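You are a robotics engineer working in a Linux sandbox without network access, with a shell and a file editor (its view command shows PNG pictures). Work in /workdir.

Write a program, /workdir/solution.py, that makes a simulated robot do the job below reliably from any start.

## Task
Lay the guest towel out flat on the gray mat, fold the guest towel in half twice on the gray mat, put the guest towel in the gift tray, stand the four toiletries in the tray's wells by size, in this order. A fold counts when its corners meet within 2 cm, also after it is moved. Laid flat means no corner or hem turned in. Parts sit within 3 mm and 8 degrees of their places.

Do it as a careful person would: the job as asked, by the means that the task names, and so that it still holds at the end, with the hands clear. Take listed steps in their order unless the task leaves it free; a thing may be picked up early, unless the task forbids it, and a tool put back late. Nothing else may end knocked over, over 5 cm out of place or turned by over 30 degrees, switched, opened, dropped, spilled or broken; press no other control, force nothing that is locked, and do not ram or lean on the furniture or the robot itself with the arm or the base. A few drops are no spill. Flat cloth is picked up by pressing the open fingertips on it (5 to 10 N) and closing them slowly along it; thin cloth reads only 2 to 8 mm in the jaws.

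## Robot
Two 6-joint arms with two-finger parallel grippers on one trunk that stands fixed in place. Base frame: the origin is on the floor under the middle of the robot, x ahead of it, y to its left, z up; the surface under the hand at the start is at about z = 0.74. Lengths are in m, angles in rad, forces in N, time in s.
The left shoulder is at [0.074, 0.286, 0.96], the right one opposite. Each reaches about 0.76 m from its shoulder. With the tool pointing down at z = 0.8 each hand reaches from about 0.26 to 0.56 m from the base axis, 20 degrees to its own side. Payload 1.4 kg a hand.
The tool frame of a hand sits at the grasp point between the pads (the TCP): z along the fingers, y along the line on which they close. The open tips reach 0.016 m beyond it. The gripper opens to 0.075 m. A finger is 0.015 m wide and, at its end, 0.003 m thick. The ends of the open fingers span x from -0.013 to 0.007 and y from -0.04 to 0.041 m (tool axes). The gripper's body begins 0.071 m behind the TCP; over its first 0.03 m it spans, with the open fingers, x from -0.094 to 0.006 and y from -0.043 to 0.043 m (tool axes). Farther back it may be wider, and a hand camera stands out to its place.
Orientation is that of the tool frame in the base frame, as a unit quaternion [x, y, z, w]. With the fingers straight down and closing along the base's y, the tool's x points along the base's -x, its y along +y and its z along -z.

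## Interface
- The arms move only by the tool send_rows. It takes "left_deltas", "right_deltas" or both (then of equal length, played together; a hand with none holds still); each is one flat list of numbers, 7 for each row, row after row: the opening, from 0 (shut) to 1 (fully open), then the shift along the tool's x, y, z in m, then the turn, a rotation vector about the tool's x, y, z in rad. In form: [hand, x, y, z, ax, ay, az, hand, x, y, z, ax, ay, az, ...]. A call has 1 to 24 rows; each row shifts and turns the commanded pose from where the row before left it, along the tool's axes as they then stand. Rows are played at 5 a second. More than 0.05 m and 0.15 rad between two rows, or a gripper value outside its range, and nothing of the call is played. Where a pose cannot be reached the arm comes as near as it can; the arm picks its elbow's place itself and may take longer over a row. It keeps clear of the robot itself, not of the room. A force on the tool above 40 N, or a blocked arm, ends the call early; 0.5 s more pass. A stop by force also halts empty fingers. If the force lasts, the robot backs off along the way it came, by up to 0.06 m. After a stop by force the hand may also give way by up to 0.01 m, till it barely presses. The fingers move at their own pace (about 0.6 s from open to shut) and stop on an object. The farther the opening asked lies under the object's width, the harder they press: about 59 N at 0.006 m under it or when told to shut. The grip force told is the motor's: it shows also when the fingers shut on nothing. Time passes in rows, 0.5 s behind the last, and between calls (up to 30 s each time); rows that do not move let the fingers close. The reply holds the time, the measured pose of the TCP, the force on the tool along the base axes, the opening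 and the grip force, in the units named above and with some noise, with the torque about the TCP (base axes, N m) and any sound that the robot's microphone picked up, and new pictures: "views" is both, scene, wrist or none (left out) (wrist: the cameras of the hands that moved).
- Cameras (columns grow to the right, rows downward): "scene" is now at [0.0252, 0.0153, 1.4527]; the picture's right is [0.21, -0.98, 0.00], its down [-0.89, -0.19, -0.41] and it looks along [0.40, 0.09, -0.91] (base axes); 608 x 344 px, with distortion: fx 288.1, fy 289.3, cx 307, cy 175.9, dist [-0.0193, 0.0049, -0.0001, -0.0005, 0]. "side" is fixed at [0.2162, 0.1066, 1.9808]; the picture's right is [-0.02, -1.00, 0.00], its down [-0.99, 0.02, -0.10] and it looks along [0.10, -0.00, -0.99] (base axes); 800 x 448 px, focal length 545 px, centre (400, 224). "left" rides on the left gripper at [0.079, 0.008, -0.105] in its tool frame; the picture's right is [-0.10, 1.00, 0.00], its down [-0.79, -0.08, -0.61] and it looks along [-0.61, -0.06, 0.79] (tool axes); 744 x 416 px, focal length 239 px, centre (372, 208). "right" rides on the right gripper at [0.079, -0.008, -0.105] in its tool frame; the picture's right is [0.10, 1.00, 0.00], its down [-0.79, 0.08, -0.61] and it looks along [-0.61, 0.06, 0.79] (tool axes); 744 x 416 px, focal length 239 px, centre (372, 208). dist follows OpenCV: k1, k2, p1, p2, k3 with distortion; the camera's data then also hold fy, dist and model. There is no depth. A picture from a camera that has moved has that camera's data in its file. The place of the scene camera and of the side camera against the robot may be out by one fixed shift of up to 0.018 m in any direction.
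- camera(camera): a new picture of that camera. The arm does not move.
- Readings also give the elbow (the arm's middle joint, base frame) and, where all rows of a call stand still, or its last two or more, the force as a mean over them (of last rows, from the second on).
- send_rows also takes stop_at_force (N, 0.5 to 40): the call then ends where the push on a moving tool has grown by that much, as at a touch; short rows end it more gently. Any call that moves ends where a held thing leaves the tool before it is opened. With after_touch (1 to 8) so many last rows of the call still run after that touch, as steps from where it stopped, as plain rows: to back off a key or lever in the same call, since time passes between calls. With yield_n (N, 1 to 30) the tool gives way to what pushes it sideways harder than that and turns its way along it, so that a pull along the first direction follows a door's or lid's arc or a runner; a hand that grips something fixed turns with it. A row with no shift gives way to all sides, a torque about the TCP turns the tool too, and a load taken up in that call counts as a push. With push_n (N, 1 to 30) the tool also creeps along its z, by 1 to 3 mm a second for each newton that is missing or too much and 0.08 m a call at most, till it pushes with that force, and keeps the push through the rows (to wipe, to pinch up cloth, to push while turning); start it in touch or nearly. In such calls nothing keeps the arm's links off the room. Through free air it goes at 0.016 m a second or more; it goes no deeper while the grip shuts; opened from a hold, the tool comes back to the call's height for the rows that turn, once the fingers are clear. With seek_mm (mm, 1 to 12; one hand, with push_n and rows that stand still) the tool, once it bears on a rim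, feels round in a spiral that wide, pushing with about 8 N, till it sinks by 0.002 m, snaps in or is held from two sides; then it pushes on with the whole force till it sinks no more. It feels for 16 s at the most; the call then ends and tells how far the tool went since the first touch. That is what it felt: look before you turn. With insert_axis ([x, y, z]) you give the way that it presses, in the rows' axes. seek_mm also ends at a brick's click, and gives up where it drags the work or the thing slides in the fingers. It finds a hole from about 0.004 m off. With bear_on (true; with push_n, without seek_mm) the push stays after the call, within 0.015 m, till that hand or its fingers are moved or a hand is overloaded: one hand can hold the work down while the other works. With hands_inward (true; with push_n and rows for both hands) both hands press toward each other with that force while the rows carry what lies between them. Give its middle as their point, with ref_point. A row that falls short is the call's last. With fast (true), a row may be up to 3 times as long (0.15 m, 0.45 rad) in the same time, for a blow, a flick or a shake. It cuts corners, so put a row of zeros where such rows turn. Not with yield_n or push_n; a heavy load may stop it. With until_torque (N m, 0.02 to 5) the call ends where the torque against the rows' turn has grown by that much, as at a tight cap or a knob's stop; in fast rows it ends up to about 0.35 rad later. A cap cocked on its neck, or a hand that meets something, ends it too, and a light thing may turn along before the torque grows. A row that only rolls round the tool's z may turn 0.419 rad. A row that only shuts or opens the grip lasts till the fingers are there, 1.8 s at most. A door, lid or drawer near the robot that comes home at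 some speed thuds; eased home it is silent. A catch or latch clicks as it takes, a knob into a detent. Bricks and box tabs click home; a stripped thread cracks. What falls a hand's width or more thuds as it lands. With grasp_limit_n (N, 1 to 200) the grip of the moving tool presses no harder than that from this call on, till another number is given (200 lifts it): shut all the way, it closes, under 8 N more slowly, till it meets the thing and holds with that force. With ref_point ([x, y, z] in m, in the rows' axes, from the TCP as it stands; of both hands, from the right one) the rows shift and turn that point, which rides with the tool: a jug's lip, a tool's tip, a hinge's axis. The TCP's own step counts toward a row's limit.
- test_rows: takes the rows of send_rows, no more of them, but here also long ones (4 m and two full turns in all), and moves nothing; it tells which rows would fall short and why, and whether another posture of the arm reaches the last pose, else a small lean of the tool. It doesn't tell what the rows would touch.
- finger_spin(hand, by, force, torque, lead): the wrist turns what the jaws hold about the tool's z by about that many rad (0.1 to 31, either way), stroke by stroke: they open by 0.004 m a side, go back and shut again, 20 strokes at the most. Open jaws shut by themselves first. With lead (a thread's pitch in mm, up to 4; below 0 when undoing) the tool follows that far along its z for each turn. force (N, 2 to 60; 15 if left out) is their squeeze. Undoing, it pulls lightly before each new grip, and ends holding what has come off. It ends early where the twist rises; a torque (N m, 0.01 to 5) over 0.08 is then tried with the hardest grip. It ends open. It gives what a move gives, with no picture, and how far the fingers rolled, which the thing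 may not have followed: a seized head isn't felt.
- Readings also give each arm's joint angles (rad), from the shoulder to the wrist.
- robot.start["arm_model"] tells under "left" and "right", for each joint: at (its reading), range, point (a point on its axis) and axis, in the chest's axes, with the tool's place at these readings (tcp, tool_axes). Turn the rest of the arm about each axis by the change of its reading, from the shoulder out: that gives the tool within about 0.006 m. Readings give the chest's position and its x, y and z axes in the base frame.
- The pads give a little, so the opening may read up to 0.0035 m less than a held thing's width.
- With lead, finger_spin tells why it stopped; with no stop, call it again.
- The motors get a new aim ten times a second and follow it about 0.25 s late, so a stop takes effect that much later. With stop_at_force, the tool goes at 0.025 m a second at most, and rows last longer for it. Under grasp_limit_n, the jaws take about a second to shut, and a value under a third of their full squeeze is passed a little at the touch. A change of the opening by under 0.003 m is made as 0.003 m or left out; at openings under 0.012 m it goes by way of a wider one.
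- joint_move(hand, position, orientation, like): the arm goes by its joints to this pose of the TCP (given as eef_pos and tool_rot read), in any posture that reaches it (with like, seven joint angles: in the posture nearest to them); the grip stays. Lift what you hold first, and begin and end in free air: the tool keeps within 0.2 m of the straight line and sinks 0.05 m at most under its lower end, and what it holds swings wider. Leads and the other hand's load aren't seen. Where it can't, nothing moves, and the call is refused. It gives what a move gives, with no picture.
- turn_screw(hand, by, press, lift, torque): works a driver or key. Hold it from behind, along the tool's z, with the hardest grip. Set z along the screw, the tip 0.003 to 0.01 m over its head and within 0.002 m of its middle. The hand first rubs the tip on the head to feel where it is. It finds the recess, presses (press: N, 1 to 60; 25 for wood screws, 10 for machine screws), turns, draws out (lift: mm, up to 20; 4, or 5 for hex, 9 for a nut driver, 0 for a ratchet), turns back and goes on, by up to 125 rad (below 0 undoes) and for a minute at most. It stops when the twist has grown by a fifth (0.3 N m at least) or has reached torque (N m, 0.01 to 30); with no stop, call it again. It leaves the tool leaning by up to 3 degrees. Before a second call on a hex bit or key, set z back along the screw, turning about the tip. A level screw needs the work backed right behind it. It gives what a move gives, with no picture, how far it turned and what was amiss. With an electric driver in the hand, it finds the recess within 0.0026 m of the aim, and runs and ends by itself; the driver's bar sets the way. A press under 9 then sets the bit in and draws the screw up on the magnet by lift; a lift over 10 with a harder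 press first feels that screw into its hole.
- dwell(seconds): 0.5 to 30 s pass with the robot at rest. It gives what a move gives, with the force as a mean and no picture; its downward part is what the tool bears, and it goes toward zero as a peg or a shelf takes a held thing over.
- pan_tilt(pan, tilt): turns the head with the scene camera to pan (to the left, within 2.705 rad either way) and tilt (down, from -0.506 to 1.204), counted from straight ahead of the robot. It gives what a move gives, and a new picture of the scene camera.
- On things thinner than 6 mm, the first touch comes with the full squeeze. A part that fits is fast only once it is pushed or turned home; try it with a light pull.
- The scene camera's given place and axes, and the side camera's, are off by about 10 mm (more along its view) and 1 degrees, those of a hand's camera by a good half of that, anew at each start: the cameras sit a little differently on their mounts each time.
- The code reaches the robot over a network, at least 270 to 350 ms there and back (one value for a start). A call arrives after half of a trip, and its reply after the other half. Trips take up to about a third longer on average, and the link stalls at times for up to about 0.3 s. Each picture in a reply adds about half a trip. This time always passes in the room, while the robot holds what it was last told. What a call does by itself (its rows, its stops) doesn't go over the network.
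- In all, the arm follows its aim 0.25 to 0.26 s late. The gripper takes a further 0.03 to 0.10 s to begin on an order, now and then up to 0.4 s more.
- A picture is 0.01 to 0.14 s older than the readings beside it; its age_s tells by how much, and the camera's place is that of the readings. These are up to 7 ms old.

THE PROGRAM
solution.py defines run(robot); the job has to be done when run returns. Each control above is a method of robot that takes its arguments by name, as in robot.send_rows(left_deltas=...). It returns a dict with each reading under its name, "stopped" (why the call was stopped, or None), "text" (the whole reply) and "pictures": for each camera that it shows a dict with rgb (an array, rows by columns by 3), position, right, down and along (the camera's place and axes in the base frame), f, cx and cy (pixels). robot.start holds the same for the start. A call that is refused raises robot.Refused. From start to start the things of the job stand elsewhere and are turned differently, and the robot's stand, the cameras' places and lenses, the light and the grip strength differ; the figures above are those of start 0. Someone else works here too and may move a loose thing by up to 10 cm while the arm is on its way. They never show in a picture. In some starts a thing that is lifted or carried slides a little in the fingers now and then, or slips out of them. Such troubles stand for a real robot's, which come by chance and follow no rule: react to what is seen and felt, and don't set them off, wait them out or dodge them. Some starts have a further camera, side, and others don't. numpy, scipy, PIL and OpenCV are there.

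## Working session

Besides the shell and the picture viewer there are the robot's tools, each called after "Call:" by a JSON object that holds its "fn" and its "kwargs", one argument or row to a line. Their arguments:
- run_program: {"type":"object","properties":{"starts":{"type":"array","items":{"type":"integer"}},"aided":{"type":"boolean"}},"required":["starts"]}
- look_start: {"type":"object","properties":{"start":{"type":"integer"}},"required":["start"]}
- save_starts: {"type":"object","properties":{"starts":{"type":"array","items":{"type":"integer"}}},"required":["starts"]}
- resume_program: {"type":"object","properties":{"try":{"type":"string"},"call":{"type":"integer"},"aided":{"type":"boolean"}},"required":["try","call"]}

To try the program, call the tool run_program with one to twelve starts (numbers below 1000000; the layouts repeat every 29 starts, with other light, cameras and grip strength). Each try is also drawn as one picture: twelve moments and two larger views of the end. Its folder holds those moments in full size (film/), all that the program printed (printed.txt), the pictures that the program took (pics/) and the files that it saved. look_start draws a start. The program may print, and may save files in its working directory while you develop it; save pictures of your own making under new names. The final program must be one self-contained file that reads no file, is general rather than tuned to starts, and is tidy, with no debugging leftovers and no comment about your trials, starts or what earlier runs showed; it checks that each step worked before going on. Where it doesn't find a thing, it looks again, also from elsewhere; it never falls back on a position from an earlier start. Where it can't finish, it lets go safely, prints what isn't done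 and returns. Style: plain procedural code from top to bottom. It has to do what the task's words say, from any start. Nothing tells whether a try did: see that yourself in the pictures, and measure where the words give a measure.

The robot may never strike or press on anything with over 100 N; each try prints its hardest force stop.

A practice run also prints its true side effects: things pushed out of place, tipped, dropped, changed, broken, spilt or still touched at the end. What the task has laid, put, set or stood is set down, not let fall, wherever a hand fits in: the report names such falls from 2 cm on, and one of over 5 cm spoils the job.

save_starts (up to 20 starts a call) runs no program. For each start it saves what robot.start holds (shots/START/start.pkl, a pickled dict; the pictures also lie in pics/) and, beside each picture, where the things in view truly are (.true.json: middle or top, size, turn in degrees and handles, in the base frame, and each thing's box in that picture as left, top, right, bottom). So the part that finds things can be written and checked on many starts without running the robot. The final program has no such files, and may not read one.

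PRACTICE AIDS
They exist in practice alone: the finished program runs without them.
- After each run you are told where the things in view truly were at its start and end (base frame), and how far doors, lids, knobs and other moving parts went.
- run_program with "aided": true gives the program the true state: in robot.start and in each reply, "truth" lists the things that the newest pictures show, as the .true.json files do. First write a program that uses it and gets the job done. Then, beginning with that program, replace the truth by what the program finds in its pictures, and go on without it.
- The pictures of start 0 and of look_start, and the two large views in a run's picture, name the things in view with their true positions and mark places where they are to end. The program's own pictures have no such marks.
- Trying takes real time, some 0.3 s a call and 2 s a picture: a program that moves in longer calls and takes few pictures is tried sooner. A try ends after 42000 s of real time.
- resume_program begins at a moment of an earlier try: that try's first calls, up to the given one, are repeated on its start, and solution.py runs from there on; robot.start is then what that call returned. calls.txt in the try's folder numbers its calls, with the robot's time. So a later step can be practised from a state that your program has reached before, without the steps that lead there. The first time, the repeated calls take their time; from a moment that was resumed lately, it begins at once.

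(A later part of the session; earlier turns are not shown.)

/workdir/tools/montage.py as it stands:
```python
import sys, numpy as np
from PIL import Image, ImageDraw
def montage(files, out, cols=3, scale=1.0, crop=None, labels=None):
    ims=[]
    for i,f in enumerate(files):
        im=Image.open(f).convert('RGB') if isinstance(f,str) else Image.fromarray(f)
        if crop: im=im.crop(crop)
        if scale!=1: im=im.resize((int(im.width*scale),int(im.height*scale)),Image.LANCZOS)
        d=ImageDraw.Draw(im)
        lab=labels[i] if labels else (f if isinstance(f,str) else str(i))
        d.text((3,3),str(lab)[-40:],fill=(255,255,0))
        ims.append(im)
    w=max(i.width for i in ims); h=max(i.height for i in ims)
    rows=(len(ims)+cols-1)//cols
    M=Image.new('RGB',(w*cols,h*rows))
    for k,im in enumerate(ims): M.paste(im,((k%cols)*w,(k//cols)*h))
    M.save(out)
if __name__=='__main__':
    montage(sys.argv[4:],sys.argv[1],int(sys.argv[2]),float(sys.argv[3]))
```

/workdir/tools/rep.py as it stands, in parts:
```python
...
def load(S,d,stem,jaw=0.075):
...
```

View /workdir/tmp/m1.png

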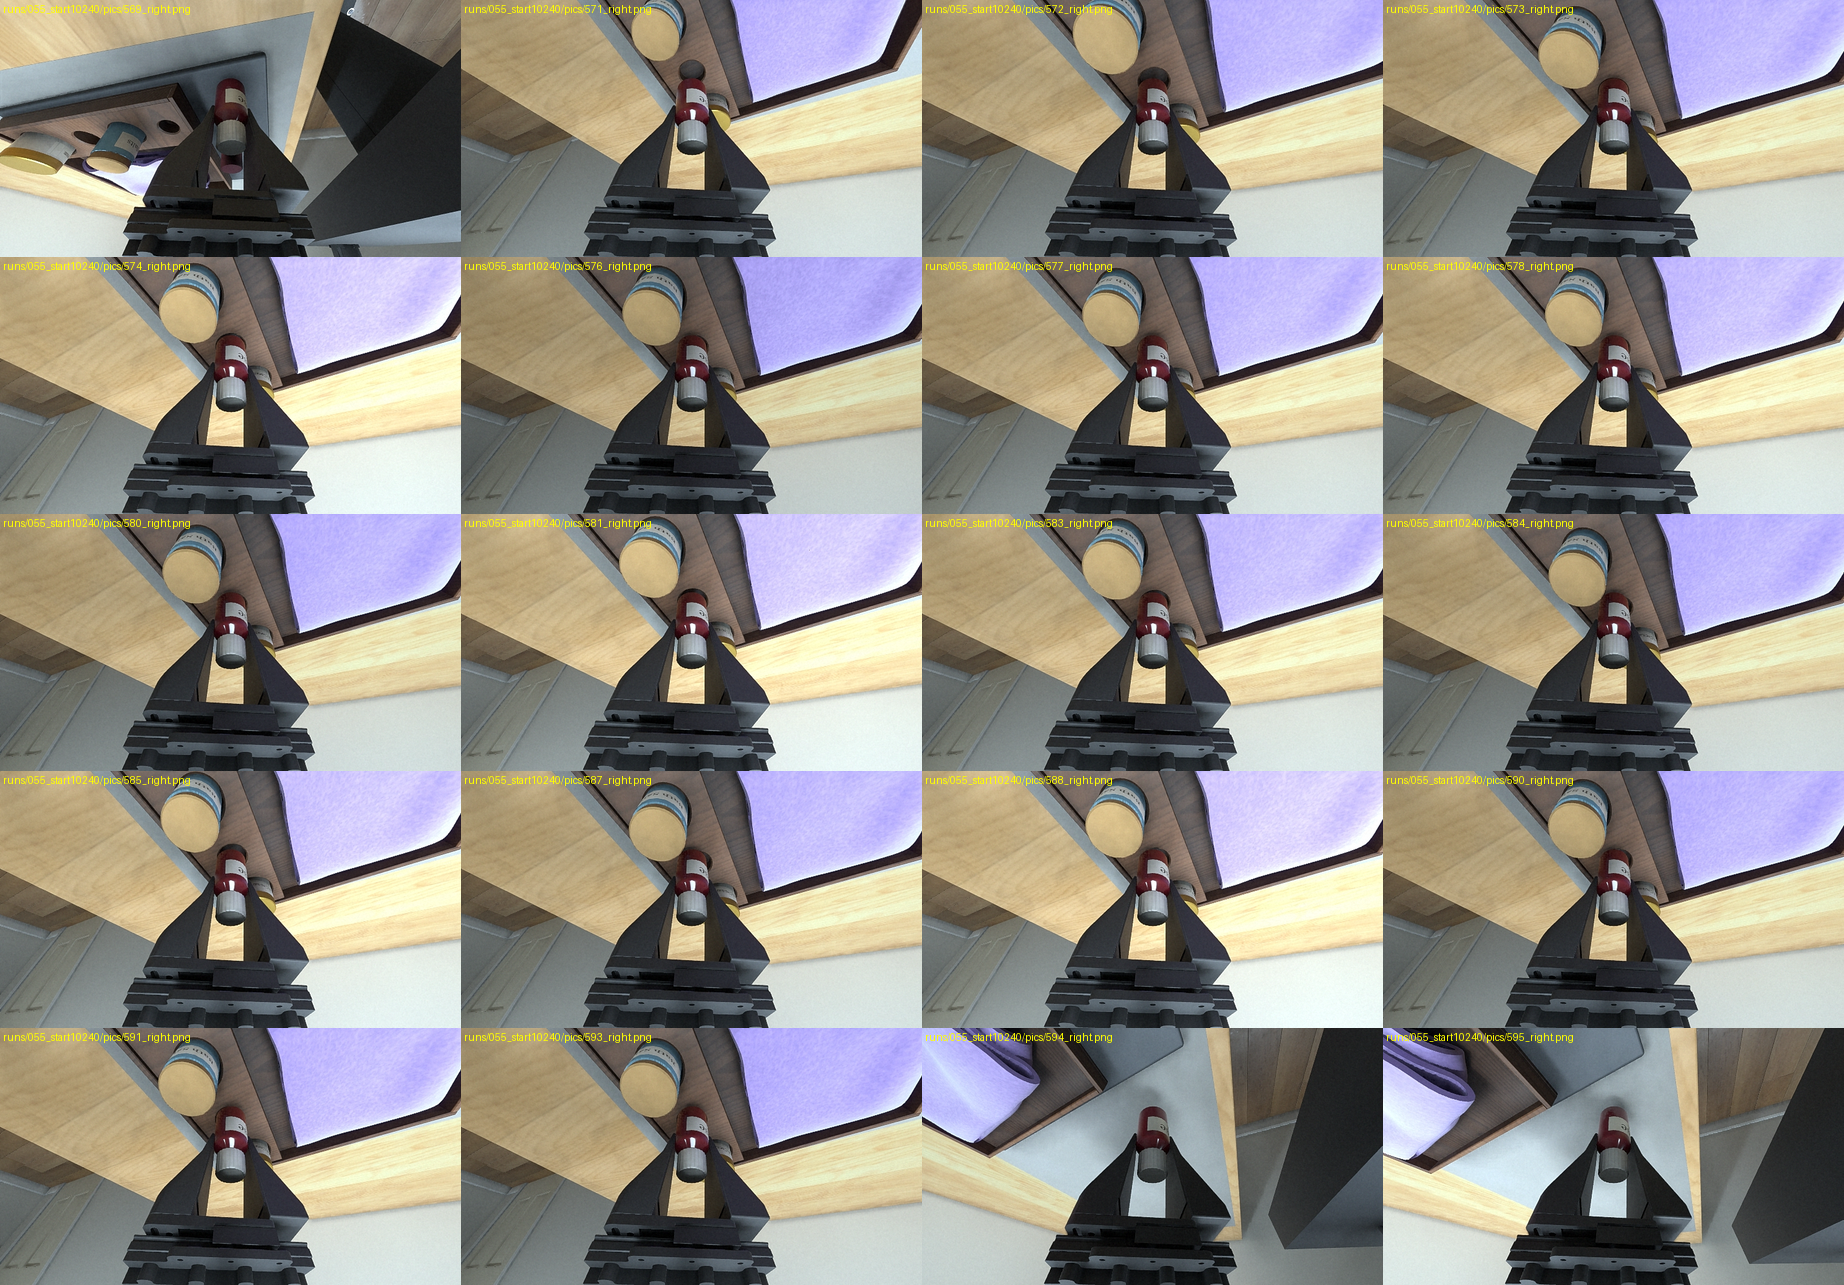

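```bash
cd /workdir && P=runs/055_start10240/pics; python - <<'E'
import sys,json,numpy as np
sys.path.insert(0,'tools')
from montage import montage
P='runs/055_start10240/pics'
ids=[571,572,573,574,576,577,578,580,581,583,584,585,587,588,590,591,593]
montage([f'{P}/{i}_right.png' for i in ids[:12]],'tmp/m1.png',4,2.4,crop=(280,60,470,260))
for i in ids:
    j=json.load(open(f'{P}/{i}_right.json')); print(i,j['position'],j['along'],j['right'],j['f'])
E
sed -n '515,560p' runs/055_start10240/calls.txt | tr '\n' ';'
```

```text
571 [0.3903, -0.089, 0.9441] [0.6675, -0.2885, -0.6865] [0.3959, 0.9183, -0.0011] 238.9
572 [0.3945, -0.0942, 0.9088] [0.6781, -0.2894, -0.6756] [0.4101, 0.9119, 0.021] 238.9
573 [0.3854, -0.0893, 0.9079] [0.6804, -0.2818, -0.6765] [0.4052, 0.9139, 0.027] 238.9
574 [0.384, -0.0901, 0.9119] [0.6827, -0.2818, -0.6743] [0.4051, 0.9139, 0.0282] 238.9
576 [0.3829, -0.0902, 0.91] [0.68, -0.2827, -0.6765] [0.4052, 0.9139, 0.0255] 238.9
577 [0.3821, -0.0883, 0.9116] [0.681, -0.2819, -0.6759] [0.4032, 0.9149, 0.0247] 238.9
578 [0.3823, -0.0897, 0.9111] [0.6786, -0.2847, -0.6771] [0.4055, 0.9138, 0.0221] 238.9
580 [0.3822, -0.0896, 0.9114] [0.6764, -0.2856, -0.6789] [0.4055, 0.9139, 0.0196] 238.9
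581 [0.3869, -0.0908, 0.9114] [0.6773, -0.2874, -0.6772] [0.4089, 0.9124, 0.0217] 238.9
583 [0.3857, -0.0908, 0.9105] [0.6754, -0.2863, -0.6795] [0.4056, 0.9139, 0.0181] 238.9
584 [0.3811, -0.0908, 0.909] [0.6743, -0.2875, -0.6801] [0.4062, 0.9136, 0.0166] 238.9
585 [0.3867, -0.0918, 0.9134] [0.6808, -0.2872, -0.6739] [0.4087, 0.9124, 0.024] 238.9
587 [0.3815, -0.0924, 0.9104] [0.6735, -0.2894, -0.6802] [0.406, 0.9138, 0.0133] 238.9
588 [0.3832, -0.0914, 0.9117] [0.6786, -0.2876, -0.6759] [0.4059, 0.9138, 0.0187] 238.9
590 [0.383, -0.0907, 0.912] [0.6748, -0.2902, -0.6786] [0.4054, 0.914, 0.0124] 238.9
591 [0.3837, -0.0871, 0.9114] [0.6779, -0.2863, -0.677] [0.4016, 0.9157, 0.015] 238.9
593 [0.3835, -0.0869, 0.9107] [0.6759, -0.2874, -0.6786] [0.4013, 0.9159, 0.0118] 238.9
515 1316.1 s send_rows;516 1319.2 s send_rows;517 1322.9 s send_rows;518 1327.1 s send_rows;519 1330.4 s send_rows;520 1334.1 s send_rows;521 1337.8 s send_rows;522 1340.5 s send_rows;523 1342.7 s send_rows;524 1348.7 s send_rows;525 1349.8 s send_rows;526 1352.7 s send_rows;527 1355.5 s send_rows;528 1358.5 s send_rows;529 1362.2 s send_rows;530 1364.4 s send_rows;531 1367.3 s send_rows;532 1370.2 s send_rows;533 1373.8 s send_rows;534 1376.1 s send_rows;535 1379.1 s send_rows;536 1382.7 s send_rows;537 1385.0 s send_rows;538 1387.9 s send_rows;539 1390.8 s send_rows;540 1393.7 s send_rows;541 1396.6 s send_rows;542 1400.3 s send_rows;543 1402.6 s send_rows;544 1405.5 s send_rows;545 1409.1 s send_rows;546 1411.4 s send_rows;547 1417.7 s send_rows;548 1420.5 s send_rows;549 1424.1 s send_rows;550 1427.8 s send_rows;551 1432.5 s send_rows;552 1432.8 s camera;553 1434.9 s pan_tilt;554 1436.8 s pan_tilt;555 1438.7 s pan_tilt;556 1440.8 s pan_tilt;557 1443.6 s send_rows;558 1446.2 s send_rows;559 1450.3 s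 send_rows;560 1454.0 s send_rows;
```

View /workdir/tmp/m1.png

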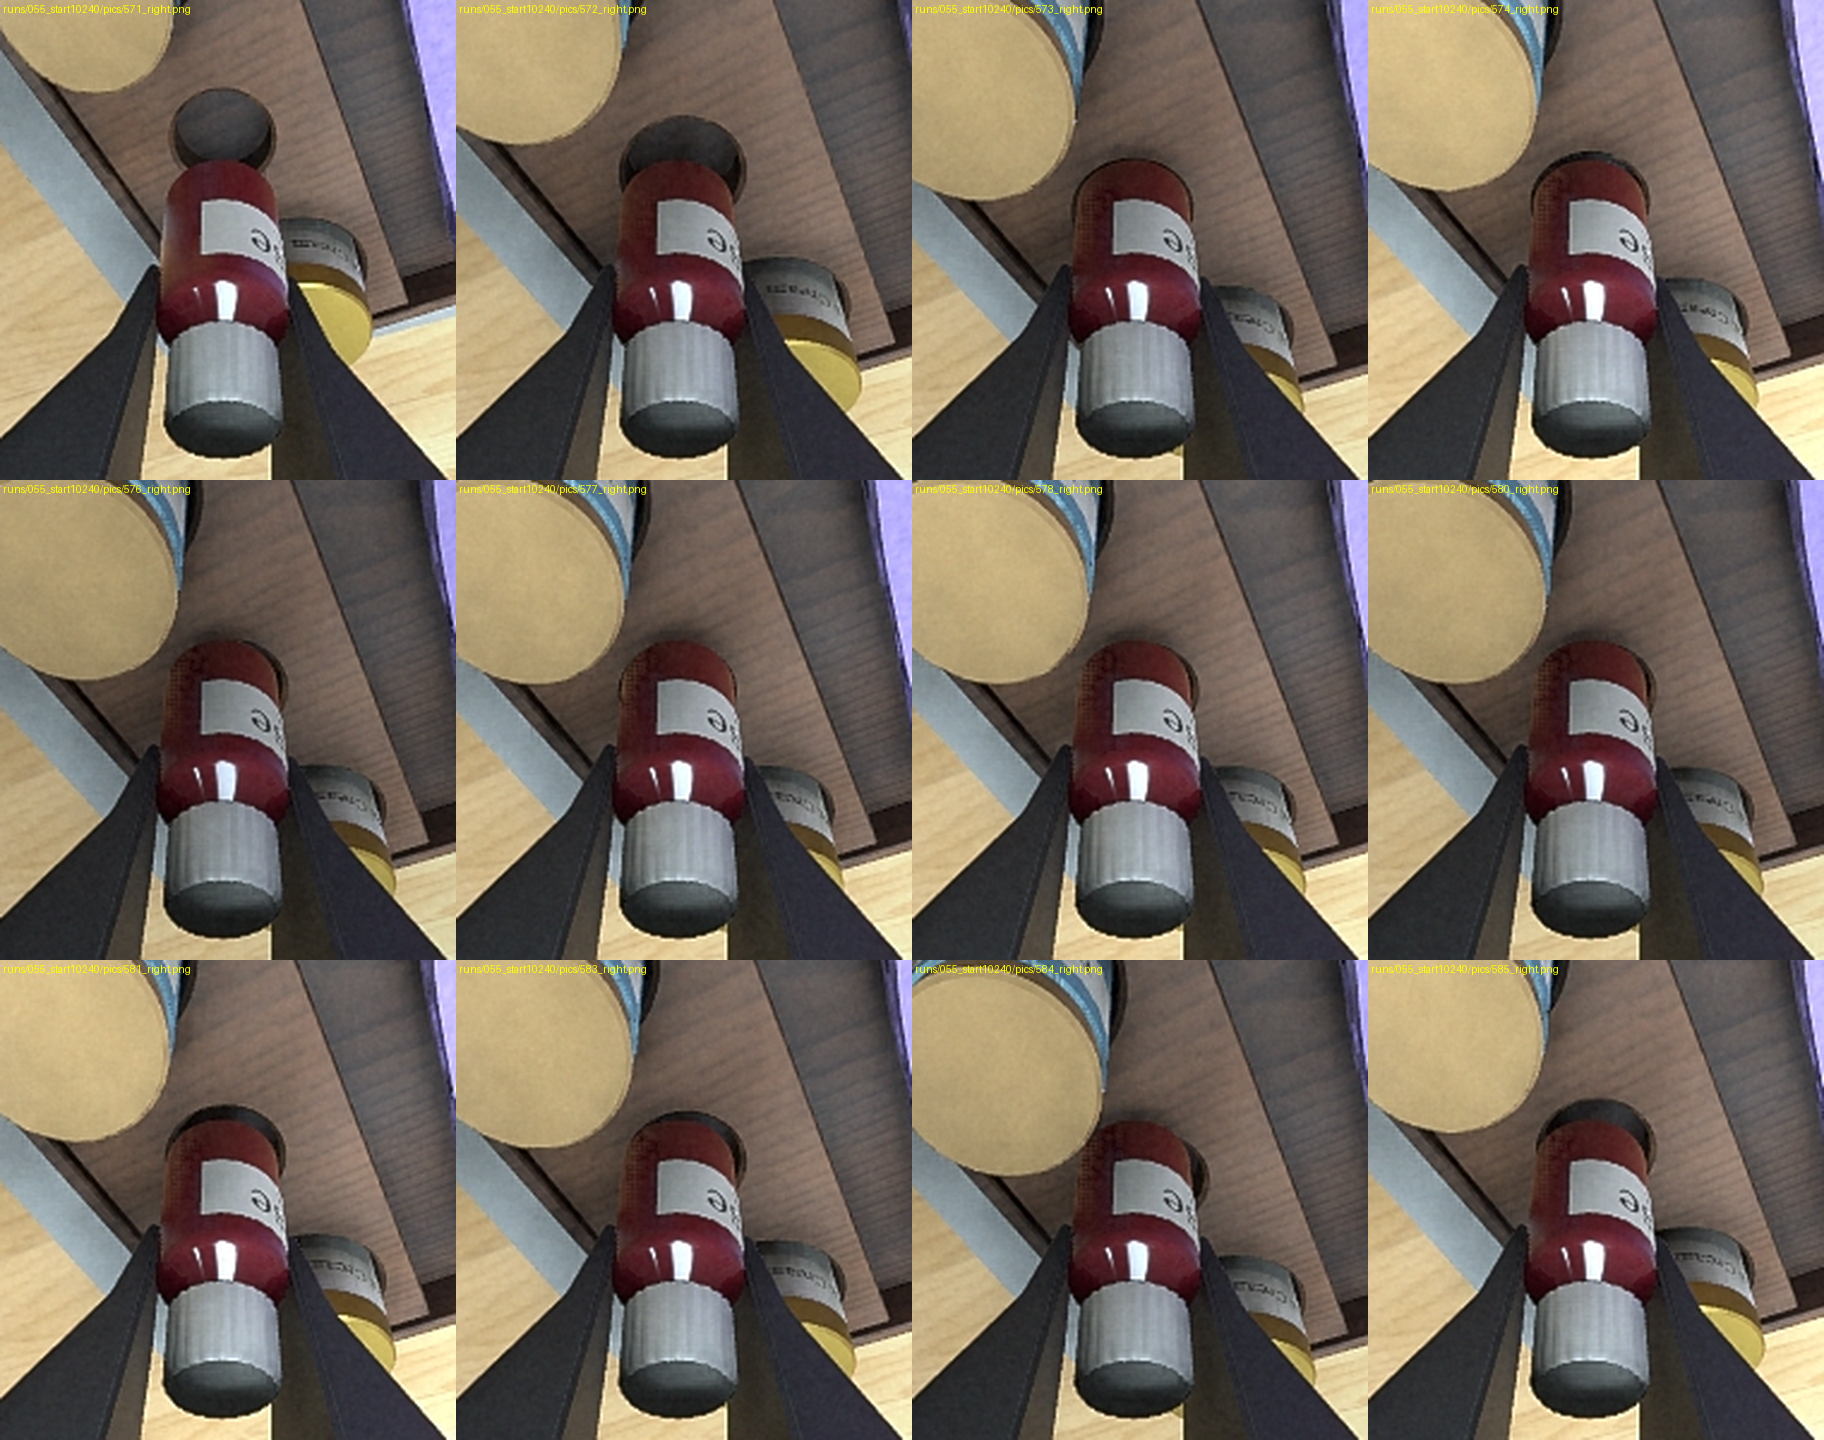

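```bash
cd /workdir && cat src/x23.py; cat src/dev.py; cat src/a_base.py
```

```text
DEV_VIEWS,DEV_SCENE,DEV_BOTH=None,None,'wrist'
def now(): return state['reply']['time_s']
def spent(): return 0.0
def dev_strip(): tw('fold1')
def dev_stack(found,corner,axes,cost): tw('peek'); log('stack',None if found is None else (np.round(corner+found[0]@axes,4).tolist(),round(float(found[1]),2)),axes.tolist(),round(cost,2))
def run(robot):
    import re
    try:
        robot=Spy(robot); begin(robot); job=next_job(); t=now(); job['run']='%s_start%d'%({4940:'039',5006:'040',5210:'041'}[startno()],startno()); restore(job['run']); log(job); print(job)
        Q=[l for l in open(f"/workdir/runs/{job['run']}/log.txt") if re.match(r'\[\d+\] packet',l) and int(l[1:l.index(']')])<=t+1]
        state['open']=float(re.search(r'packet \[(.*?)\]',Q[-1])[1].split()[2])+job.get('turned',0)
        state.update(place=work_place(),berth=0.015,guesses=first_guesses())
        exec(job.get('code',''),globals()); P.update(job.get('P',{}))
        tw('fold2'); take_stock.__globals__['take_stock']=lambda s:s
        lies=put_in_tray(); log('STATE',lies); let_go()
        if lies=='in the tray':
            rim,pose,half,regular=folded_outline(PACKET_HALF,state['open'],0.016); tw('after tray')
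            local=in_frame(rim,state['tray'])-COMPARTMENT; low,high=np.percentile(local,[2,98],axis=0)
            log('lies',in_frame(pose,state['expect']),wrap(pose[2]-state['expect'][2]),low+COMPARTMENT_HALF,COMPARTMENT_HALF-high)

    except SystemExit: pass
    except Exception:
        import traceback; log('ERROR',traceback.format_exc()); print(traceback.format_exc()[-400:])
P=dict(depth=0.06,inset=0.035,tilt=0.0,rise=0.0,squeeze=10,short=False,extra=0.0)
def packet_grip(make, pose, half, side, floor):
    grip = make(from_frame(half - [0, P['inset']], pose), -ray(pose[2]), side, P['depth'] if make is clamp else 0.047, 4, play=0.1, floor=floor)
    if make is clamp: grip['tilt']=P['tilt']; grip['rise']+=P['rise']; grip['jaw']=min(grip['jaw']+P['extra'],JAW)
    if floor > MAT_TOP:
        grip["jaw"] = grip["depth"] + 0.008
    return {**grip, "pose": pose, "hang": 2 * half[0] - P['depth'] - 0.01, "cant": 0.75}
def handy_pose(pose,half,options): return pose,99
real_carry_packet=carry_packet
def carry_packet(hand,grip,end):
    if not P['short']: return real_carry_packet(hand,grip,end)
    tw('nipped'); hang=end['hang']
    carry({hand: [hover(grip, *stop) for stop in ((0.005, 0.04, 0.6), (0.25 * hang, 0.7 * hang, 0.4))]}, 0.03,'wrist'); log('hanging',grip_width(hand)); print(grip_width(hand))
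    raise SystemExit

real_strain=landing_strain
def landing_strain(hand,end):
    c=real_strain(hand,end)
    if 'slope' in P: end['slope']=P['slope']
    return c

# ---- DEV
import os, pickle, time as _time
np.set_printoptions(precision=4,suppress=True,linewidth=200)
def startno(): return int(os.getcwd().split('start')[-1].split('_')[0])
def log(*a):
    with open('log.txt','a') as f: print(f"[{state['reply']['time_s']:.0f}]" if state else '',*a,file=f)
class Spy:
    def __init__(s,robot):
        os.makedirs('pics',exist_ok=True); s.r=robot; s.start=robot.start; s.Refused=robot.Refused; s.seen=set(os.listdir('pics')); s.n=0; s.t0=_time.time(); s.truth=robot.start.get('truth'); s.known={}; s.note(s.truth)
        s.rec('start',{},robot.start,sorted(f for f in s.seen if f.endswith('png')))
    def note(s,t):
        for th in (t if isinstance(t,list) else t['things']) if t else []:
            if 'centre' in th: s.known[th['name']]=th
    def rec(s,name,kw,r,files):
        d={k:v for k,v in r.items() if k!='pictures'}
        d['pictures']={c:{k:v for k,v in p.items() if k!='rgb'} for c,p in (r.get('pictures') or {}).items()}
        with open('trace.pkl','ab') as f: pickle.dump(dict(n=s.n,call=name,kw=kw,reply=d,files=files,real=_time.time()-s.t0,aim=dict(state.get('aim',{})),mount=dict(state.get('mount',{})),st={k:state.get(k) for k in ('error','head','cast','mat','mount','tray','solids','things')}),f)
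    def __getattr__(s,name):
        fn=getattr(s.r,name)
        def call(**kw):
            r=fn(**kw); s.n+=1
            now=set(os.listdir('pics')); files=sorted(f for f in now-s.seen if f.endswith('png')); s.seen=now
            s.rec(name,kw,r,files)
            if r.get('truth'): s.truth=r['truth']; s.note(s.truth)
            hs=[h for h in HANDS if h+'_deltas' in kw]
            with open('log.txt','a') as f:
                print(f"  #{s.n} t={r.get('time_s')} real={_time.time()-s.t0:.0f} {name}",{k:(len(v)//7 if 'deltas' in k else v) for k,v in kw.items()},
                  *[f"{h[0]} {r[h+'_eef_pos']} F{r[h+'_ft_force']} w{r[h+'_grip_width']} g{r[h+'_finger_force']}" for h in hs if h+'_eef_pos' in r],(r.get('stopped') or '')[:90],['NOTE '+l[:170] for l in r['text'].split('\n') if 'out of reach' in l or 'leant' in l or 'sound' in l or 'thud' in l] or '',files,file=f)
            return r
        return call
def true_thing(name): return state['robot'].known.get(name)
def tw(tag=''):
    T=true_thing('guest towel')
    if T is None: log(tag,'no towel'); return state.get('T')
    c=np.array(T['own_corners']); state['T']=c
    log(tag,'TOWEL',c.tolist(),'open',T['lies_open'],'top',T['top_z'],'edges',np.round(np.linalg.norm(c-np.roll(c,-1,0),axis=1),3),'diag',np.round(np.linalg.norm(c[:2]-c[2:],axis=1),3))
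    return c
def truth_solids():
    t,b=true_thing('gift tray'),true_thing('black prep board')
    if t: state['tray']=np.array([*t['centre'][:2],np.radians(t['yaw'])]); state['solids'].update(tray_solids(state['tray']))
    state['solids']['board']=(np.array([*b['centre'][:2],np.radians(b['yaw']+90)]) if b else state['mat']+[-0.01,-0.28,0],BOARD_HALF,0,BOARD_TOP)
    for k in ['hand cream pot','bath salts tube','rose oil vial','balm stick']:
        t=true_thing(k)
        if t: state['solids'][k]=(np.array([*t['centre'][:2],0]),np.zeros(2),max(t['size'][:2])/2,t['foot_top_z'][1])
def next_job():
    import json,fcntl
    with open('/workdir/tmp/queue.json','r+') as f:
        fcntl.flock(f,fcntl.LOCK_EX); q=json.load(f); job=q.pop(0); f.seek(0); f.truncate(); json.dump(q,f)
    return job
def restore(run):
    t=state['reply']['time_s']; tr=[]
    with open(f'/workdir/runs/{run}/trace.pkl','rb') as f:
        while True:
            try: tr.append(pickle.load(f))
            except EOFError: break
    k=min(range(len(tr)-1),key=lambda k:abs((tr[k]['reply'].get('time_s') or -9)-t))
    state.update({a:b for a,b in tr[k+1]['st'].items() if b is not None}); state['aim']=tr[k+1]['aim']
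    state['sent']={h:reading_for(h,*state['aim'][h]) for h in HANDS}
    state['jaw']={h:(0.0 if grip_width(h)<0.015 else min(grip_width(h),JAW)) for h in HANDS}
    for e in tr[:k+1]: state['robot'].note(e['reply'].get('truth'))
    log('restored',run,tr[k]['n'],t,tr[k]['reply']['time_s'])
def play(legs,**k):
    return move({h:[l[h] for l in legs] for h in legs[0]},**k)
NAMES={'pot':'hand cream pot','tube':'bath salts tube','vial':'rose oil vial','balm':'balm stick'}
def off_truth(name,foot,axes):
    t=true_thing(NAMES[name])
    return 'no truth' if t is None else f"off {np.round((foot+axes[:,2]*TOILETRIES[name][4]/2-t['centre'])*1000,1)} tilt {np.degrees(np.arccos(min(axes[2,2],1))):.0f}/{t['tilt']}"
def truth_in_well(name):
    t,y=true_thing(NAMES[name]),true_thing('gift tray')
    if t is None or y is None: return 'no truth'
    return f"TRUE {np.round((t['centre'][:2]-from_frame([WELL_LINE,WELLS[name][0]],np.array([*y['centre'][:2],np.radians(y['yaw'])])))*1000,1)} z {t['foot_top_z'][0]} tilt {t['tilt']}"
def true_pair(a,b):
    if state.get('T') is None: return '??'
    return ''.join('ABCD'[d.argmin()] if d.min()<0.02 else '-' for d in [length(state['T'][:,:2]-p) for p in (a,b)])
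def dev_late(): return state['reply']['time_s']>state.get('late',1e9)
import re
import time

import numpy as np
import cv2
from scipy import ndimage
from scipy.spatial import cKDTree
from scipy.spatial.transform import Rotation

HANDS = ("left", "right")
SIDE = {"left": 1.0, "right": -1.0}
UP = np.array([0.0, 0.0, 1.0])
JAW = 0.075
TIP = 0.016
TABLE = 0.74

state = {}


def unit(v):
    v = np.asarray(v, float)
    return v / np.maximum(np.linalg.norm(v, axis=-1, keepdims=True), 1e-12)


def length(v):
    return np.linalg.norm(v, axis=-1)


def turn(vector):
    return cv2.Rodrigues(np.asarray(vector, float))[0]


def turn_vector(matrix):
    return Rotation.from_matrix(matrix).as_rotvec()


def wrap(angle, period=2 * np.pi):
    return (angle + period / 2) % period - period / 2


def heading(v):
    return float(np.arctan2(v[1], v[0]))


def ray(angle):
    return np.stack([np.cos(angle), np.sin(angle)], -1)


def left_of(v):
    return np.asarray(v)[..., 1::-1] * [-1, 1]


def at(xy, z):
    xy = np.asarray(xy, float)[..., :2]
    return np.concatenate([xy, np.zeros_like(xy[..., :1]) + np.asarray(z)[..., None]], -1)


# ---------------------------------------------------------------- the arms

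LOW = np.array([-2.58, -1.535, 0.035, -1.535, 0.035, -2.059])
HIGH = np.array([3.02, 2.059, 3.054, 1.535, 3.106, 2.059])
UPPER_ARM, FOREARM, CROOK = 0.264, np.hypot(0.245, 0.06), np.arctan2(0.06, 0.245)
WRIST = np.array([-0.044, 0.0, -0.1664])


def arm_base(hand):
    return np.array([0.06, 0.3 * SIDE[hand]])


def bearing(hand, p):
    return heading(np.asarray(p)[:2] - arm_base(hand))


def tool_axes(yaw, tilt=0.0, toward=0.0):
    """Fingers down, turned by yaw, then leaned so that they point toward a heading."""
    lean = turn(np.array([np.sin(toward), -np.cos(toward), 0.0]) * tilt)
    return lean @ turn(UP * yaw) @ np.diag([-1.0, 1.0, -1.0])


def joint_angles(hand, p, R):
    """Joint angles for tool poses (any leading shape), and the arm's spare length."""
    wrist = p + R @ WRIST
    d = wrist[..., :2] - arm_base(hand)
    azimuth = np.arctan2(d[..., 1], d[..., 0])
    out = at(ray(azimuth), 0.0)
    across = at(left_of(out), 0.0)
    z = R[..., 2]
    pitch = np.arctan2((z * out).sum(-1), z[..., 2]) % (2 * np.pi)
    hinge = out * np.cos(pitch)[..., None] - UP * np.sin(pitch)[..., None]
    swing = np.arcsin(np.clip((z * across).sum(-1), -1, 1))
    roll = np.arctan2(-(hinge * R[..., 1]).sum(-1), (hinge * R[..., 0]).sum(-1))
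    r = length(d) - 0.02 - 0.074 * np.sin(pitch)
    h = wrist[..., 2] - 0.96 - 0.074 * np.cos(pitch)
    span = np.hypot(r, h)
    bend = np.arccos(np.clip((span ** 2 - UPPER_ARM ** 2 - FOREARM ** 2) / (2 * UPPER_ARM * FOREARM), -1, 1))
    shoulder = np.arctan2(r, h) - np.arctan2(FOREARM * np.sin(bend), UPPER_ARM + FOREARM * np.cos(bend))
    elbow = bend + CROOK
    s = SIDE[hand]
    q = np.stack([-s * azimuth, shoulder, elbow, pitch - shoulder - elbow, np.pi / 2 + s * swing, -s * roll], -1)
    return q, UPPER_ARM + FOREARM - span


def reach_margin(hand, p, R):
    """How far inside its limits the arm is at these poses, in rad; below zero is out of reach."""
    q, spare = joint_angles(hand, p - state["error"][hand][7:10], R)
    q -= state["error"][hand][:6] * [-SIDE[hand], 1, 1, 1, -SIDE[hand], -SIDE[hand]]
    return np.minimum(np.minimum(q - LOW, HIGH - q).min(-1), spare * 10)


def joint_lines(hand, p, R):
    """Each joint's axis, a point on it, and the lever at which the hand's weight bends it."""
    q = joint_angles(hand, p, R)[0]
    out = at(ray(-SIDE[hand] * q[0]), 0.0)
    across = at(left_of(out), 0.0)
    pitches = np.array([np.pi / 2, q[1], q[1] + q[2] - CROOK, q[1:4].sum(), q[1:4].sum() + np.pi / 2])
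    links = np.outer(np.sin(pitches), out) + np.outer(np.cos(pitches), UP)
    points = at(arm_base(hand), 0.96) + np.cumsum(links * [[0.02], [UPPER_ARM], [FOREARM], [0.074], [0]], 0)
    points = np.vstack([at(arm_base(hand), 0.96), points])
    levers = (points[5] + 0.05 * R[:, 2] - points) @ out * [0, 1, 1, 1, 0, 0]
    return [UP, across, across, across, links[4], R[:, 2]], points, levers


def true_pose(hand, p, R, error=None, lines=None):
    """Where the tool really is at a reading; error holds six joint offsets, a sag and a shift."""
    error = state["error"][hand] if error is None else error
    axes, points, levers = lines or joint_lines(hand, p, R)
    for k in range(5, -1, -1):
        bent = turn(axes[k] * (error[k] + error[6] * levers[k]))
        p, R = points[k] + bent @ (p - points[k]), bent @ R
    return p + error[7:10], R


def reading_for(hand, p, R):
    """The reading at which the tool really is at this pose."""
    read_p, read_R = p, R
    for _ in range(4):
        got_p, got_R = true_pose(hand, read_p, read_R)
        read_p, read_R = read_p + p - got_p, turn(turn_vector(R @ got_R.T)) @ read_R
    return read_p, read_R
```

```bash
cd /workdir && cat src/b_move.py; cat tools/build.sh; cat tools/strip.py
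```

```text
# ---------------------------------------------------------------- moving

def reading(hand, reply=None):
    reply = reply or state["reply"]
    return np.array(reply[hand + "_eef_pos"]), Rotation.from_quat(reply[hand + "_tool_rot"]).as_matrix()


def measured(hand):
    return true_pose(hand, *reading(hand))


def fingertip(hand):
    p, R = measured(hand)
    return p + R[:, 2] * TIP


def grip_width(hand):
    return state["reply"][hand + "_grip_width"]


def begin(robot):
    state.clear()
    state.update(robot=robot, reply=robot.start, head=np.zeros(6), cast={}, solids={}, things={}, berth=0.0, fetches=0, began=time.monotonic())
    state["error"] = {h: np.zeros(13) for h in HANDS}
    state["mount"] = {h: np.zeros(3) for h in HANDS}
    state["sent"] = {h: reading(h) for h in HANDS}
    state["aim"] = {h: reading(h) for h in HANDS}
    state["jaw"] = {h: min(grip_width(h), JAW) for h in HANDS}


def spent():
    """The share of its time that the job has used."""
    return max(state["reply"]["time_s"] / 7000, (time.monotonic() - state["began"]) / 36000)


def step(p=None, R=None, jaw=None, rows=1):
    """One leg of a path; what is left out stays as it was."""
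    return p, R, jaw, rows


def move(paths, speed=0.045, views=None, **options):
    """Play paths of equally many legs, one for each hand that moves; speed is in m a row.

    Returns whether they were played to their end."""
    fast = speed > 0.045
    spin = 0.33 if fast else 0.125
    poses = {h: [(*state["aim"][h], state["jaw"][h])] for h in paths}
    for legs in zip(*paths.values()):
        ends, count = {}, 1
        for hand, (p, R, jaw, rows) in zip(paths, legs):
            p0, R0, jaw0 = poses[hand][-1]
            shift = np.zeros(3) if p is None else np.asarray(p, float) - p0
            twist = np.zeros(3) if R is None else turn_vector(R0.T @ R)
            ends[hand] = shift, twist, 0.0 if jaw is None else jaw - jaw0
            count = max(count, rows, int(np.ceil(max(length(shift) / speed, length(twist) / spin) - 1e-6)))
        for hand, (shift, twist, widen) in ends.items():
            p0, R0, jaw0 = poses[hand][-1]
            poses[hand] += [(p0 + shift * t, R0 @ turn(twist * t), jaw0 + widen * t)
                            for t in np.arange(1, count + 1) / count]
    total, first, misses = len(next(iter(poses.values()))) - 1, 0, 0
    while first < total:
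        last = min(first + 24, total)
        call, sent = dict(options), {}
        for hand, track in poses.items():
            rows, sent[hand] = [], [state["sent"][hand]]
            for before, (p, R, jaw) in zip(track[first:last], track[first + 1:last + 1]):
                p0, R0 = sent[hand][-1]
                still = length(p - before[0]) < 1e-9 and np.abs(R - before[1]).max() < 1e-9
                p1, R1 = (p0, R0) if still else reading_for(hand, p, R)
                shift, twist = R0.T @ (p1 - p0), turn_vector(R0.T @ R1) * (not still)
                scale = 1 / max(1, length(shift) / (0.149 if fast else 0.0495), length(twist) / (0.44 if fast else 0.148))
                rows += [np.clip(jaw / JAW, 0, 1), *shift * scale, *twist * scale]
                sent[hand].append((p0 + R0 @ shift * scale, R0 @ turn(twist * scale)))
            call[hand + "_deltas"] = [float(v) for v in rows]
        if fast:
            call["fast"] = True
        if views and last == total:
            call["views"] = views
        reply = state["reply"] = state["robot"].send_rows(**call)
        short = {h: int(row) for h, row in re.findall(r"(left|right) hand out of reach.*?row (\d+)", reply["text"])}
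        played = min(short.values(), default=last - first)
        for hand, track in poses.items():
            state["sent"][hand] = sent[hand][played]
            state["aim"][hand], state["jaw"][hand] = track[first + played][:2], track[first + played][2]
            p, R = reading(hand)
            astray = length(p - sent[hand][played][0]) > (0.05 if state["jaw"][hand] == 0 else 0.03)
            if reply["stopped"] or hand in short or "push_n" in options or astray:
                row = np.argmin([length(q - p) + 0.1 * length(turn_vector(R.T @ Q)) - 1e-6 * k
                                 for k, (q, Q) in enumerate(sent[hand])])
                state["sent"][hand] = p, R if hand in short or reply["stopped"] else sent[hand][row][1]
                state["aim"][hand] = true_pose(hand, *state["sent"][hand])
                if reply["stopped"]:
                    state["jaw"][hand] = track[first + max(row, 1)][2]
        first, misses = first + max(played, 1), misses + bool(short)
        if reply["stopped"] or misses > 8:
            return False
    return all(length(state["aim"][h][0] - track[-1][0]) < 0.015 for h, track in poses.items()) or not short


def correct(goals, views=None, gain=1.0):
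    """Aim the soft arms past their goals (position and axes) by what they miss.

    Each joint comes to rest from the same side every time, so that its friction repeats."""
    paths = {}
    for hand, (p, R) in goals.items():
        (now_p, now_R), (aim_p, aim_R) = measured(hand), state["aim"][hand]
        shift, twist = p - now_p, turn_vector(R @ now_R.T)
        aim_p = aim_p + shift * min(gain, 0.04 / max(length(shift), 1e-9))
        aim_R = turn(twist * min(0.8 * gain, 0.15 / max(length(twist), 1e-9))) @ aim_R
        back = true_pose(hand, aim_p, aim_R, np.array([1, -1, -1, 1, -1, 1, 0, 0, 0, 0]) * 0.012)
        paths[hand] = [step(*back, rows=2), step(), step(aim_p, aim_R, rows=2), step(rows=3)]
    return move(paths, views=views)


def settle(goals, within=0.002, tries=2):
    for _ in range(tries):
        off = {h: (p, R) for h, (p, R) in goals.items()
               if length(p - measured(h)[0]) > within or length(turn_vector(R @ measured(h)[1].T)) > 0.025}
        if not off or not correct(off):
            break
#!/bin/bash
cd /workdir; cat $(for n in "$@"; do echo src/$n.py; done) > solution.py; python -m py_compile solution.py && wc -l solution.py
import ast,re,sys
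parts='a_base b_move c_see d_survey e_tray f_hand g_towel h_cloth i_fold i_meet j_things k_wells l_main'.split()
s=''.join(open(f'/workdir/src/{p}.py').read() for p in parts)
def rep(a,b,n=1):
    global s
    assert s.count(a)==n,(a,s.count(a)); s=s.replace(a,b)
rep('        if not done: log("MISS")\n','')
rep('        if pushed: tw("after slide")\n','')
rep('            if dev_late(): return to_do\n','')
rep("    state['score']=best[0]\n",'')
rep('; state["expect"] = goal','')
rep('    state["expect"] = end["pose"]\n','',2)
rep('        log("STATE", lies)\n','        print(f"At {state[\'reply\'][\'time_s\']:.0f} s the towel is: {lies}")\n')
s=re.sub(r', (views=)?DEV_(VIEWS|SCENE|BOTH)','',s)
L=s.split('\n'); drop=set()
for n in ast.walk(ast.parse(s)):
    if isinstance(n,ast.Expr) and isinstance(n.value,ast.Call) and isinstance(n.value.func,ast.Name) and n.value.func.id in('log','tw','dev_strip','dev_stack'):
        assert L[n.lineno-1].strip().startswith(n.value.func.id+'(') and n.end_col_offset==len(L[n.end_lineno-1]),L[n.lineno-1]
        drop|=set(range(n.lineno-1,n.end_lineno))
s='\n'.join(l for k,l in enumerate(L) if k not in drop)
if len(sys.argv)>1: rep('/ 7000, (time.monotonic() - state["began"]) / 36000',f'/ {sys.argv[1]}, (time.monotonic() - state["began"]) / {sys.argv[2]}')
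s=re.sub(r'\n+(# -{20})',r'\n\n\n\1',s)
t=ast.parse(s)
open('/workdir/solution.py','w').write(s)
for f in ast.walk(t):
    if isinstance(f,ast.FunctionDef):
        st={n.id for n in ast.walk(f) if isinstance(n,ast.Name) and isinstance(n.ctx,ast.Store)}|{a.arg for a in f.args.args}
        ld={n.id for n in ast.walk(f) if isinstance(n,ast.Name) and isinstance(n.ctx,ast.Load)}
        if st-ld-{'_'}: print('unused in',f.name,st-ld-{'_'})
keys=set(re.findall(r'state\["(\w+)"\]',s))
for k in keys:
    if s.count(f'"{k}"')+s.count(f'{k}=')<2: print('lone key',k)
print(len(s.split('\n')),'lines; longest',max(map(len,s.split('\n'))))
```

```bash
cd /workdir && sed -n 1,140p src/c_see.py; cat src/e_tray.py | sed -n 1,60p
```

```text
# ---------------------------------------------------------------- cameras

LIGHT, WARM, TRAY = range(3)
FINGER = np.array([[0.007, 0, 0.016], [-0.007, 0, 0.016], [0.007, 0.003, 0.016], [-0.007, 0.003, 0.016],
                   [0.003, 0.009, -0.007], [0.014, 0, -0.066], [0.01, 0.024, -0.066],
                   [-0.06, 0, -0.058], [-0.05, 0.024, -0.066]])
NEAR_TIP = np.array([0.007, 0.0, 0.015])


def picture(name, reply=None):
    """A picture with its camera's data, as the robot tells them."""
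    reply = reply or state["reply"]
    shown = reply["pictures"][name]
    view = dict(name=name, rgb=shown["rgb"], dist=shown.get("dist"),
                f=np.array([shown["f"], shown.get("fy", shown["f"])]), c=np.array([shown["cx"], shown["cy"]]) - 0.5)
    p, R = np.array(shown["position"], float), np.column_stack([shown["right"], shown["down"], shown["along"]])
    if name in HANDS:
        tool_p, tool_R = view["reading"] = reading(name, reply)
        view.update(lines=joint_lines(name, tool_p, tool_R), jaw=reply[name + "_grip_width"])
        p, R = tool_R.T @ (p - tool_p), tool_R.T @ R
    view["told"] = p, R
    return placed(view)


def placed(view, error=None):
    """The picture with its camera put where it really is."""
    name, (p, R) = view["name"], view["told"]
    if name not in HANDS:
        error = state["head"] if error is None else error
        return {**view, "p": p + error[3:], "R": turn(error[:3]) @ R}
    error = state["error"][name] if error is None else error
    tool_p, tool_R = true_pose(name, *view["reading"], error, view["lines"])
    askew = turn(error[10:])
    p = NEAR_TIP + askew @ (p + state["mount"][name] - NEAR_TIP)
    return {**view, "p": tool_p + tool_R @ p, "R": tool_R @ askew @ R, "tool": (tool_p, tool_R)}


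def nudged(view, change):
    """The picture with its camera, and its hand, turned about the camera and shifted."""
    askew = turn(change[:3])
    moved = {**view, "p": view["p"] + change[3:], "R": askew @ view["R"]}
    if "tool" in view:
        moved["tool"] = moved["p"] + askew @ (view["tool"][0] - view["p"]), askew @ view["tool"][1]
    return moved


def look(name):
    """A new picture, with its colours worked out."""
    state["reply"] = {**state["reply"], **state["robot"].camera(camera=name)}
    return seen(name)


def seen(name, reply=None):
    return with_colours(picture(name, reply))


def distort(view, xy):
    if view["dist"] is None:
        return xy
    k1, k2, p1, p2, k3 = view["dist"]
    x, y = xy[..., 0], xy[..., 1]
    r = np.minimum(x * x + y * y, 4.0)
    gain = 1 + r * (k1 + r * (k2 + r * k3))
    return np.stack([x * gain + 2 * p1 * x * y + p2 * (r + 2 * x * x),
                     y * gain + 2 * p2 * x * y + p1 * (r + 2 * y * y)], -1)


def project(view, points):
    local = (np.asarray(points) - view["p"]) @ view["R"]
    return distort(view, local[..., :2] / np.maximum(local[..., 2:], 1e-3)) * view["f"] + view["c"]


def rays(view, pixels):
    shown = (np.asarray(pixels, float) - view["c"]) / view["f"]
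    xy = shown
    for _ in range(4):
        xy = xy + shown - distort(view, xy)
    return np.concatenate([xy, np.ones_like(xy[..., :1])], -1) @ view["R"].T


def on_level(view, pixels, z):
    d = rays(view, pixels)
    return view["p"] + d * (z - view["p"][2]) / np.minimum(d[..., 2:], -1e-3)


def sample(image, pixels, outside=0.0):
    """The image's values at these pixels (any leading shape)."""
    return ndimage.map_coordinates(image, [pixels[..., 1], pixels[..., 0]], output=np.float32, order=1, cval=outside)


def covered(view, points):
    """The pixels that the hull of these points covers."""
    mask = np.zeros(view["rgb"].shape[:2], np.uint8)
    pixels = np.round(np.clip(project(view, points), -5000, 5000)).astype(np.int32)
    cv2.fillConvexPoly(mask, cv2.convexHull(pixels.reshape(-1, 2)), 1)
    return mask > 0


def grown(mask, pixels):
    disc = cv2.getStructuringElement(cv2.MORPH_ELLIPSE, (2 * abs(pixels) + 1,) * 2)
    return (cv2.dilate if pixels > 0 else cv2.erode)(mask.astype(np.uint8), disc) > 0


def finger_points(jaw, side):
    return (FINGER + [0, jaw / 2, 0]) * [1, side, 1]


def ramp(value, low, high):
    return np.clip((value - low) / (high - low), 0, 1)


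def with_colours(view):
    """Add lightness, red and yellow tint (zero on the mat), and what the camera's own hand hides."""
    level = np.log(cv2.GaussianBlur(view["rgb"].astype(np.float32), (0, 0), 0.7) + 6)
    light, red, yellow = level.mean(2), level[..., 0] - level[..., 1], level[..., 1] - level[..., 2]
    gray = (np.hypot(red, yellow) < 0.17) & (light >= np.median(light))
    guess = (np.median(red[gray]), np.median(yellow[gray])) if gray.any() else (0.0, 0.0)
    cast = state["cast"].get(view["name"], guess)
    red, yellow = red - cast[0], yellow - cast[1]
    hidden = np.zeros(light.shape, bool)
    if view["name"] in HANDS:
        p, R = view["tool"]
        body = np.array([[0.006, y, z] for y in (-0.05, 0.05) for z in (-0.058, -0.11)])
        for part in (finger_points(view["jaw"], 1), finger_points(view["jaw"], -1), body):
            hidden |= covered(view, p + part @ R.T)
        hidden = grown(hidden, 4)
    brown = ramp(red, 0.06, 0.16) * ramp(1.1 * red - yellow, -0.02, 0.06) * ramp(yellow, -0.02, 0.04)
    maps = [light, 1.5 * np.clip(yellow, 0, 0.6), cv2.GaussianBlur(brown, (0, 0), 0.7)]
    return {**view, "light": light, "red": red, "yellow": yellow, "cast": cast, "hidden": hidden, "maps": maps}


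def fingertip_pixels(rgb):
    value = cv2.GaussianBlur(rgb.astype(np.float32), (0, 0), 0.7).max(2)
    tips = []
    for x0, x1 in ((255, 365), (380, 490)):
        part = value[130:260, x0:x1]
        dark, light = np.percentile(part, [8, 80])
        labels, _ = ndimage.label(part < dark + min(0.45 * (light - dark), 35))
        foot = labels[-1][labels[-1] > 0]

# ---------------------------------------------------------------- the tray

TRAY_HALF = np.array([0.127, 0.12])
BOARD_HALF = np.array([0.165, 0.135])
WALL, BOARD_TOP, FLOOR, STRIP_TOP, RIM = 0.005, 0.75, 0.7565, 0.769, 0.774
STRIP, WELL_LINE = 0.0507, 0.0862
COMPARTMENT, COMPARTMENT_HALF = np.array([-0.036, 0.0]), np.array([0.086, 0.115])
WELLS = {"pot": (0.0818, 0.026), "vial": (0.0199, 0.0153), "tube": (-0.0381, 0.0193), "balm": (-0.092, 0.0113)}


def tray_edges(pose, seen_from):
    """The tray's outline; its frame's x runs from the towel's compartment to the wells."""
    local = in_frame(seen_from, pose)
    count = 24 if seen_from[2] > 1.2 else 48
    rows = []
    for n in np.array([[1.0, 0, 0], [-1, 0, 0], [0, 1, 0], [0, -1, 0]]):
        t = at(left_of(n), 0.0)
        out, half = np.abs(n[:2]) @ TRAY_HALF, np.abs(t[:2]) @ TRAY_HALF
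        beyond = local @ n[:2] - out
        a, b = n * out - t * half, n * out + t * half
        z = BOARD_TOP + 0.001 if beyond > 0 else RIM
        rows.append(straight_edge(at(a, z), at(b, z), n, TRAY, beyond < 0.03 or count > 24, count))
        rows.append(straight_edge(at(a, RIM), at(b, RIM), n, LIGHT, beyond > 0.012, count))
        a, b = n * (out - WALL) - t * (half - WALL), n * (out - WALL) + t * (half - WALL)
        a[0], b[0] = min(a[0], STRIP), min(b[0], STRIP)
        shown, top = local @ n[:2] < a @ n - 0.03, STRIP_TOP if n[0] > 0 else RIM
        rows.append(straight_edge(at(a, top), at(b, top), -n, LIGHT, shown))
        rows.append(straight_edge(at(a, FLOOR), at(b, FLOOR), n, LIGHT, shown))
    for along, radius in WELLS.values():
        centre = np.array([WELL_LINE, along])
        n = at(ray(heading(centre - local) + np.linspace(-1.1, 1.1, 14)), 0.0)
        slant = length(centre - local) / (seen_from[2] - RIM)
        rows.append(edge(at(centre, STRIP_TOP) + n * radius, at(left_of(n), 0.0), -n, LIGHT, slant > 0.2))
        rows.append(edge(at(centre, FLOOR) + n * radius, at(left_of(n), 0.0), n, LIGHT, 0.2 < slant < 80 * radius)[3:-3])
    rows = np.vstack(rows)
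    rows[:, :9] = (rows[:, :9].reshape(-1, 3) @ turn(UP * pose[2]).T).reshape(-1, 9)
    rows[:, :2] += pose[:2]
    return rows


def tray_solids(pose):
    """The tray as boxes that the hands keep clear of."""
    (u, v), wall = TRAY_HALF, WALL / 2
    boxes = [((0, 0), (u, v), FLOOR), (((u + STRIP) / 2, 0), ((u - STRIP) / 2, v), STRIP_TOP)]
    for sign in (1, -1):
        boxes += [((sign * (u - wall), 0), (wall, v), RIM), ((0, sign * (v - wall)), (u, wall), RIM)]
    return {f"tray {k}": (np.append(from_frame(middle, pose), pose[2]), np.array(half), 0.0, top)
            for k, (middle, half, top) in enumerate(boxes)}


def fit_tray(view, pose, windows=(4, 3, 2), spread=(0.02, 0.02, 0.1)):
    pose, counts = fit_outlines([(lambda x: (view, tray_edges(x, view["p"])), range(3))], pose, spread, windows)
    return pose, counts[0]


def find_tray(view):
    grid = plan_grid(0.006, (0.1, -0.5), (0.85, 0.8))
    brown = sample(view["maps"][TRAY], project(view, at(grid, RIM - 0.005)))
    brown *= box_distance(in_frame(grid, state["mat"]), MAT) < 0.12
```

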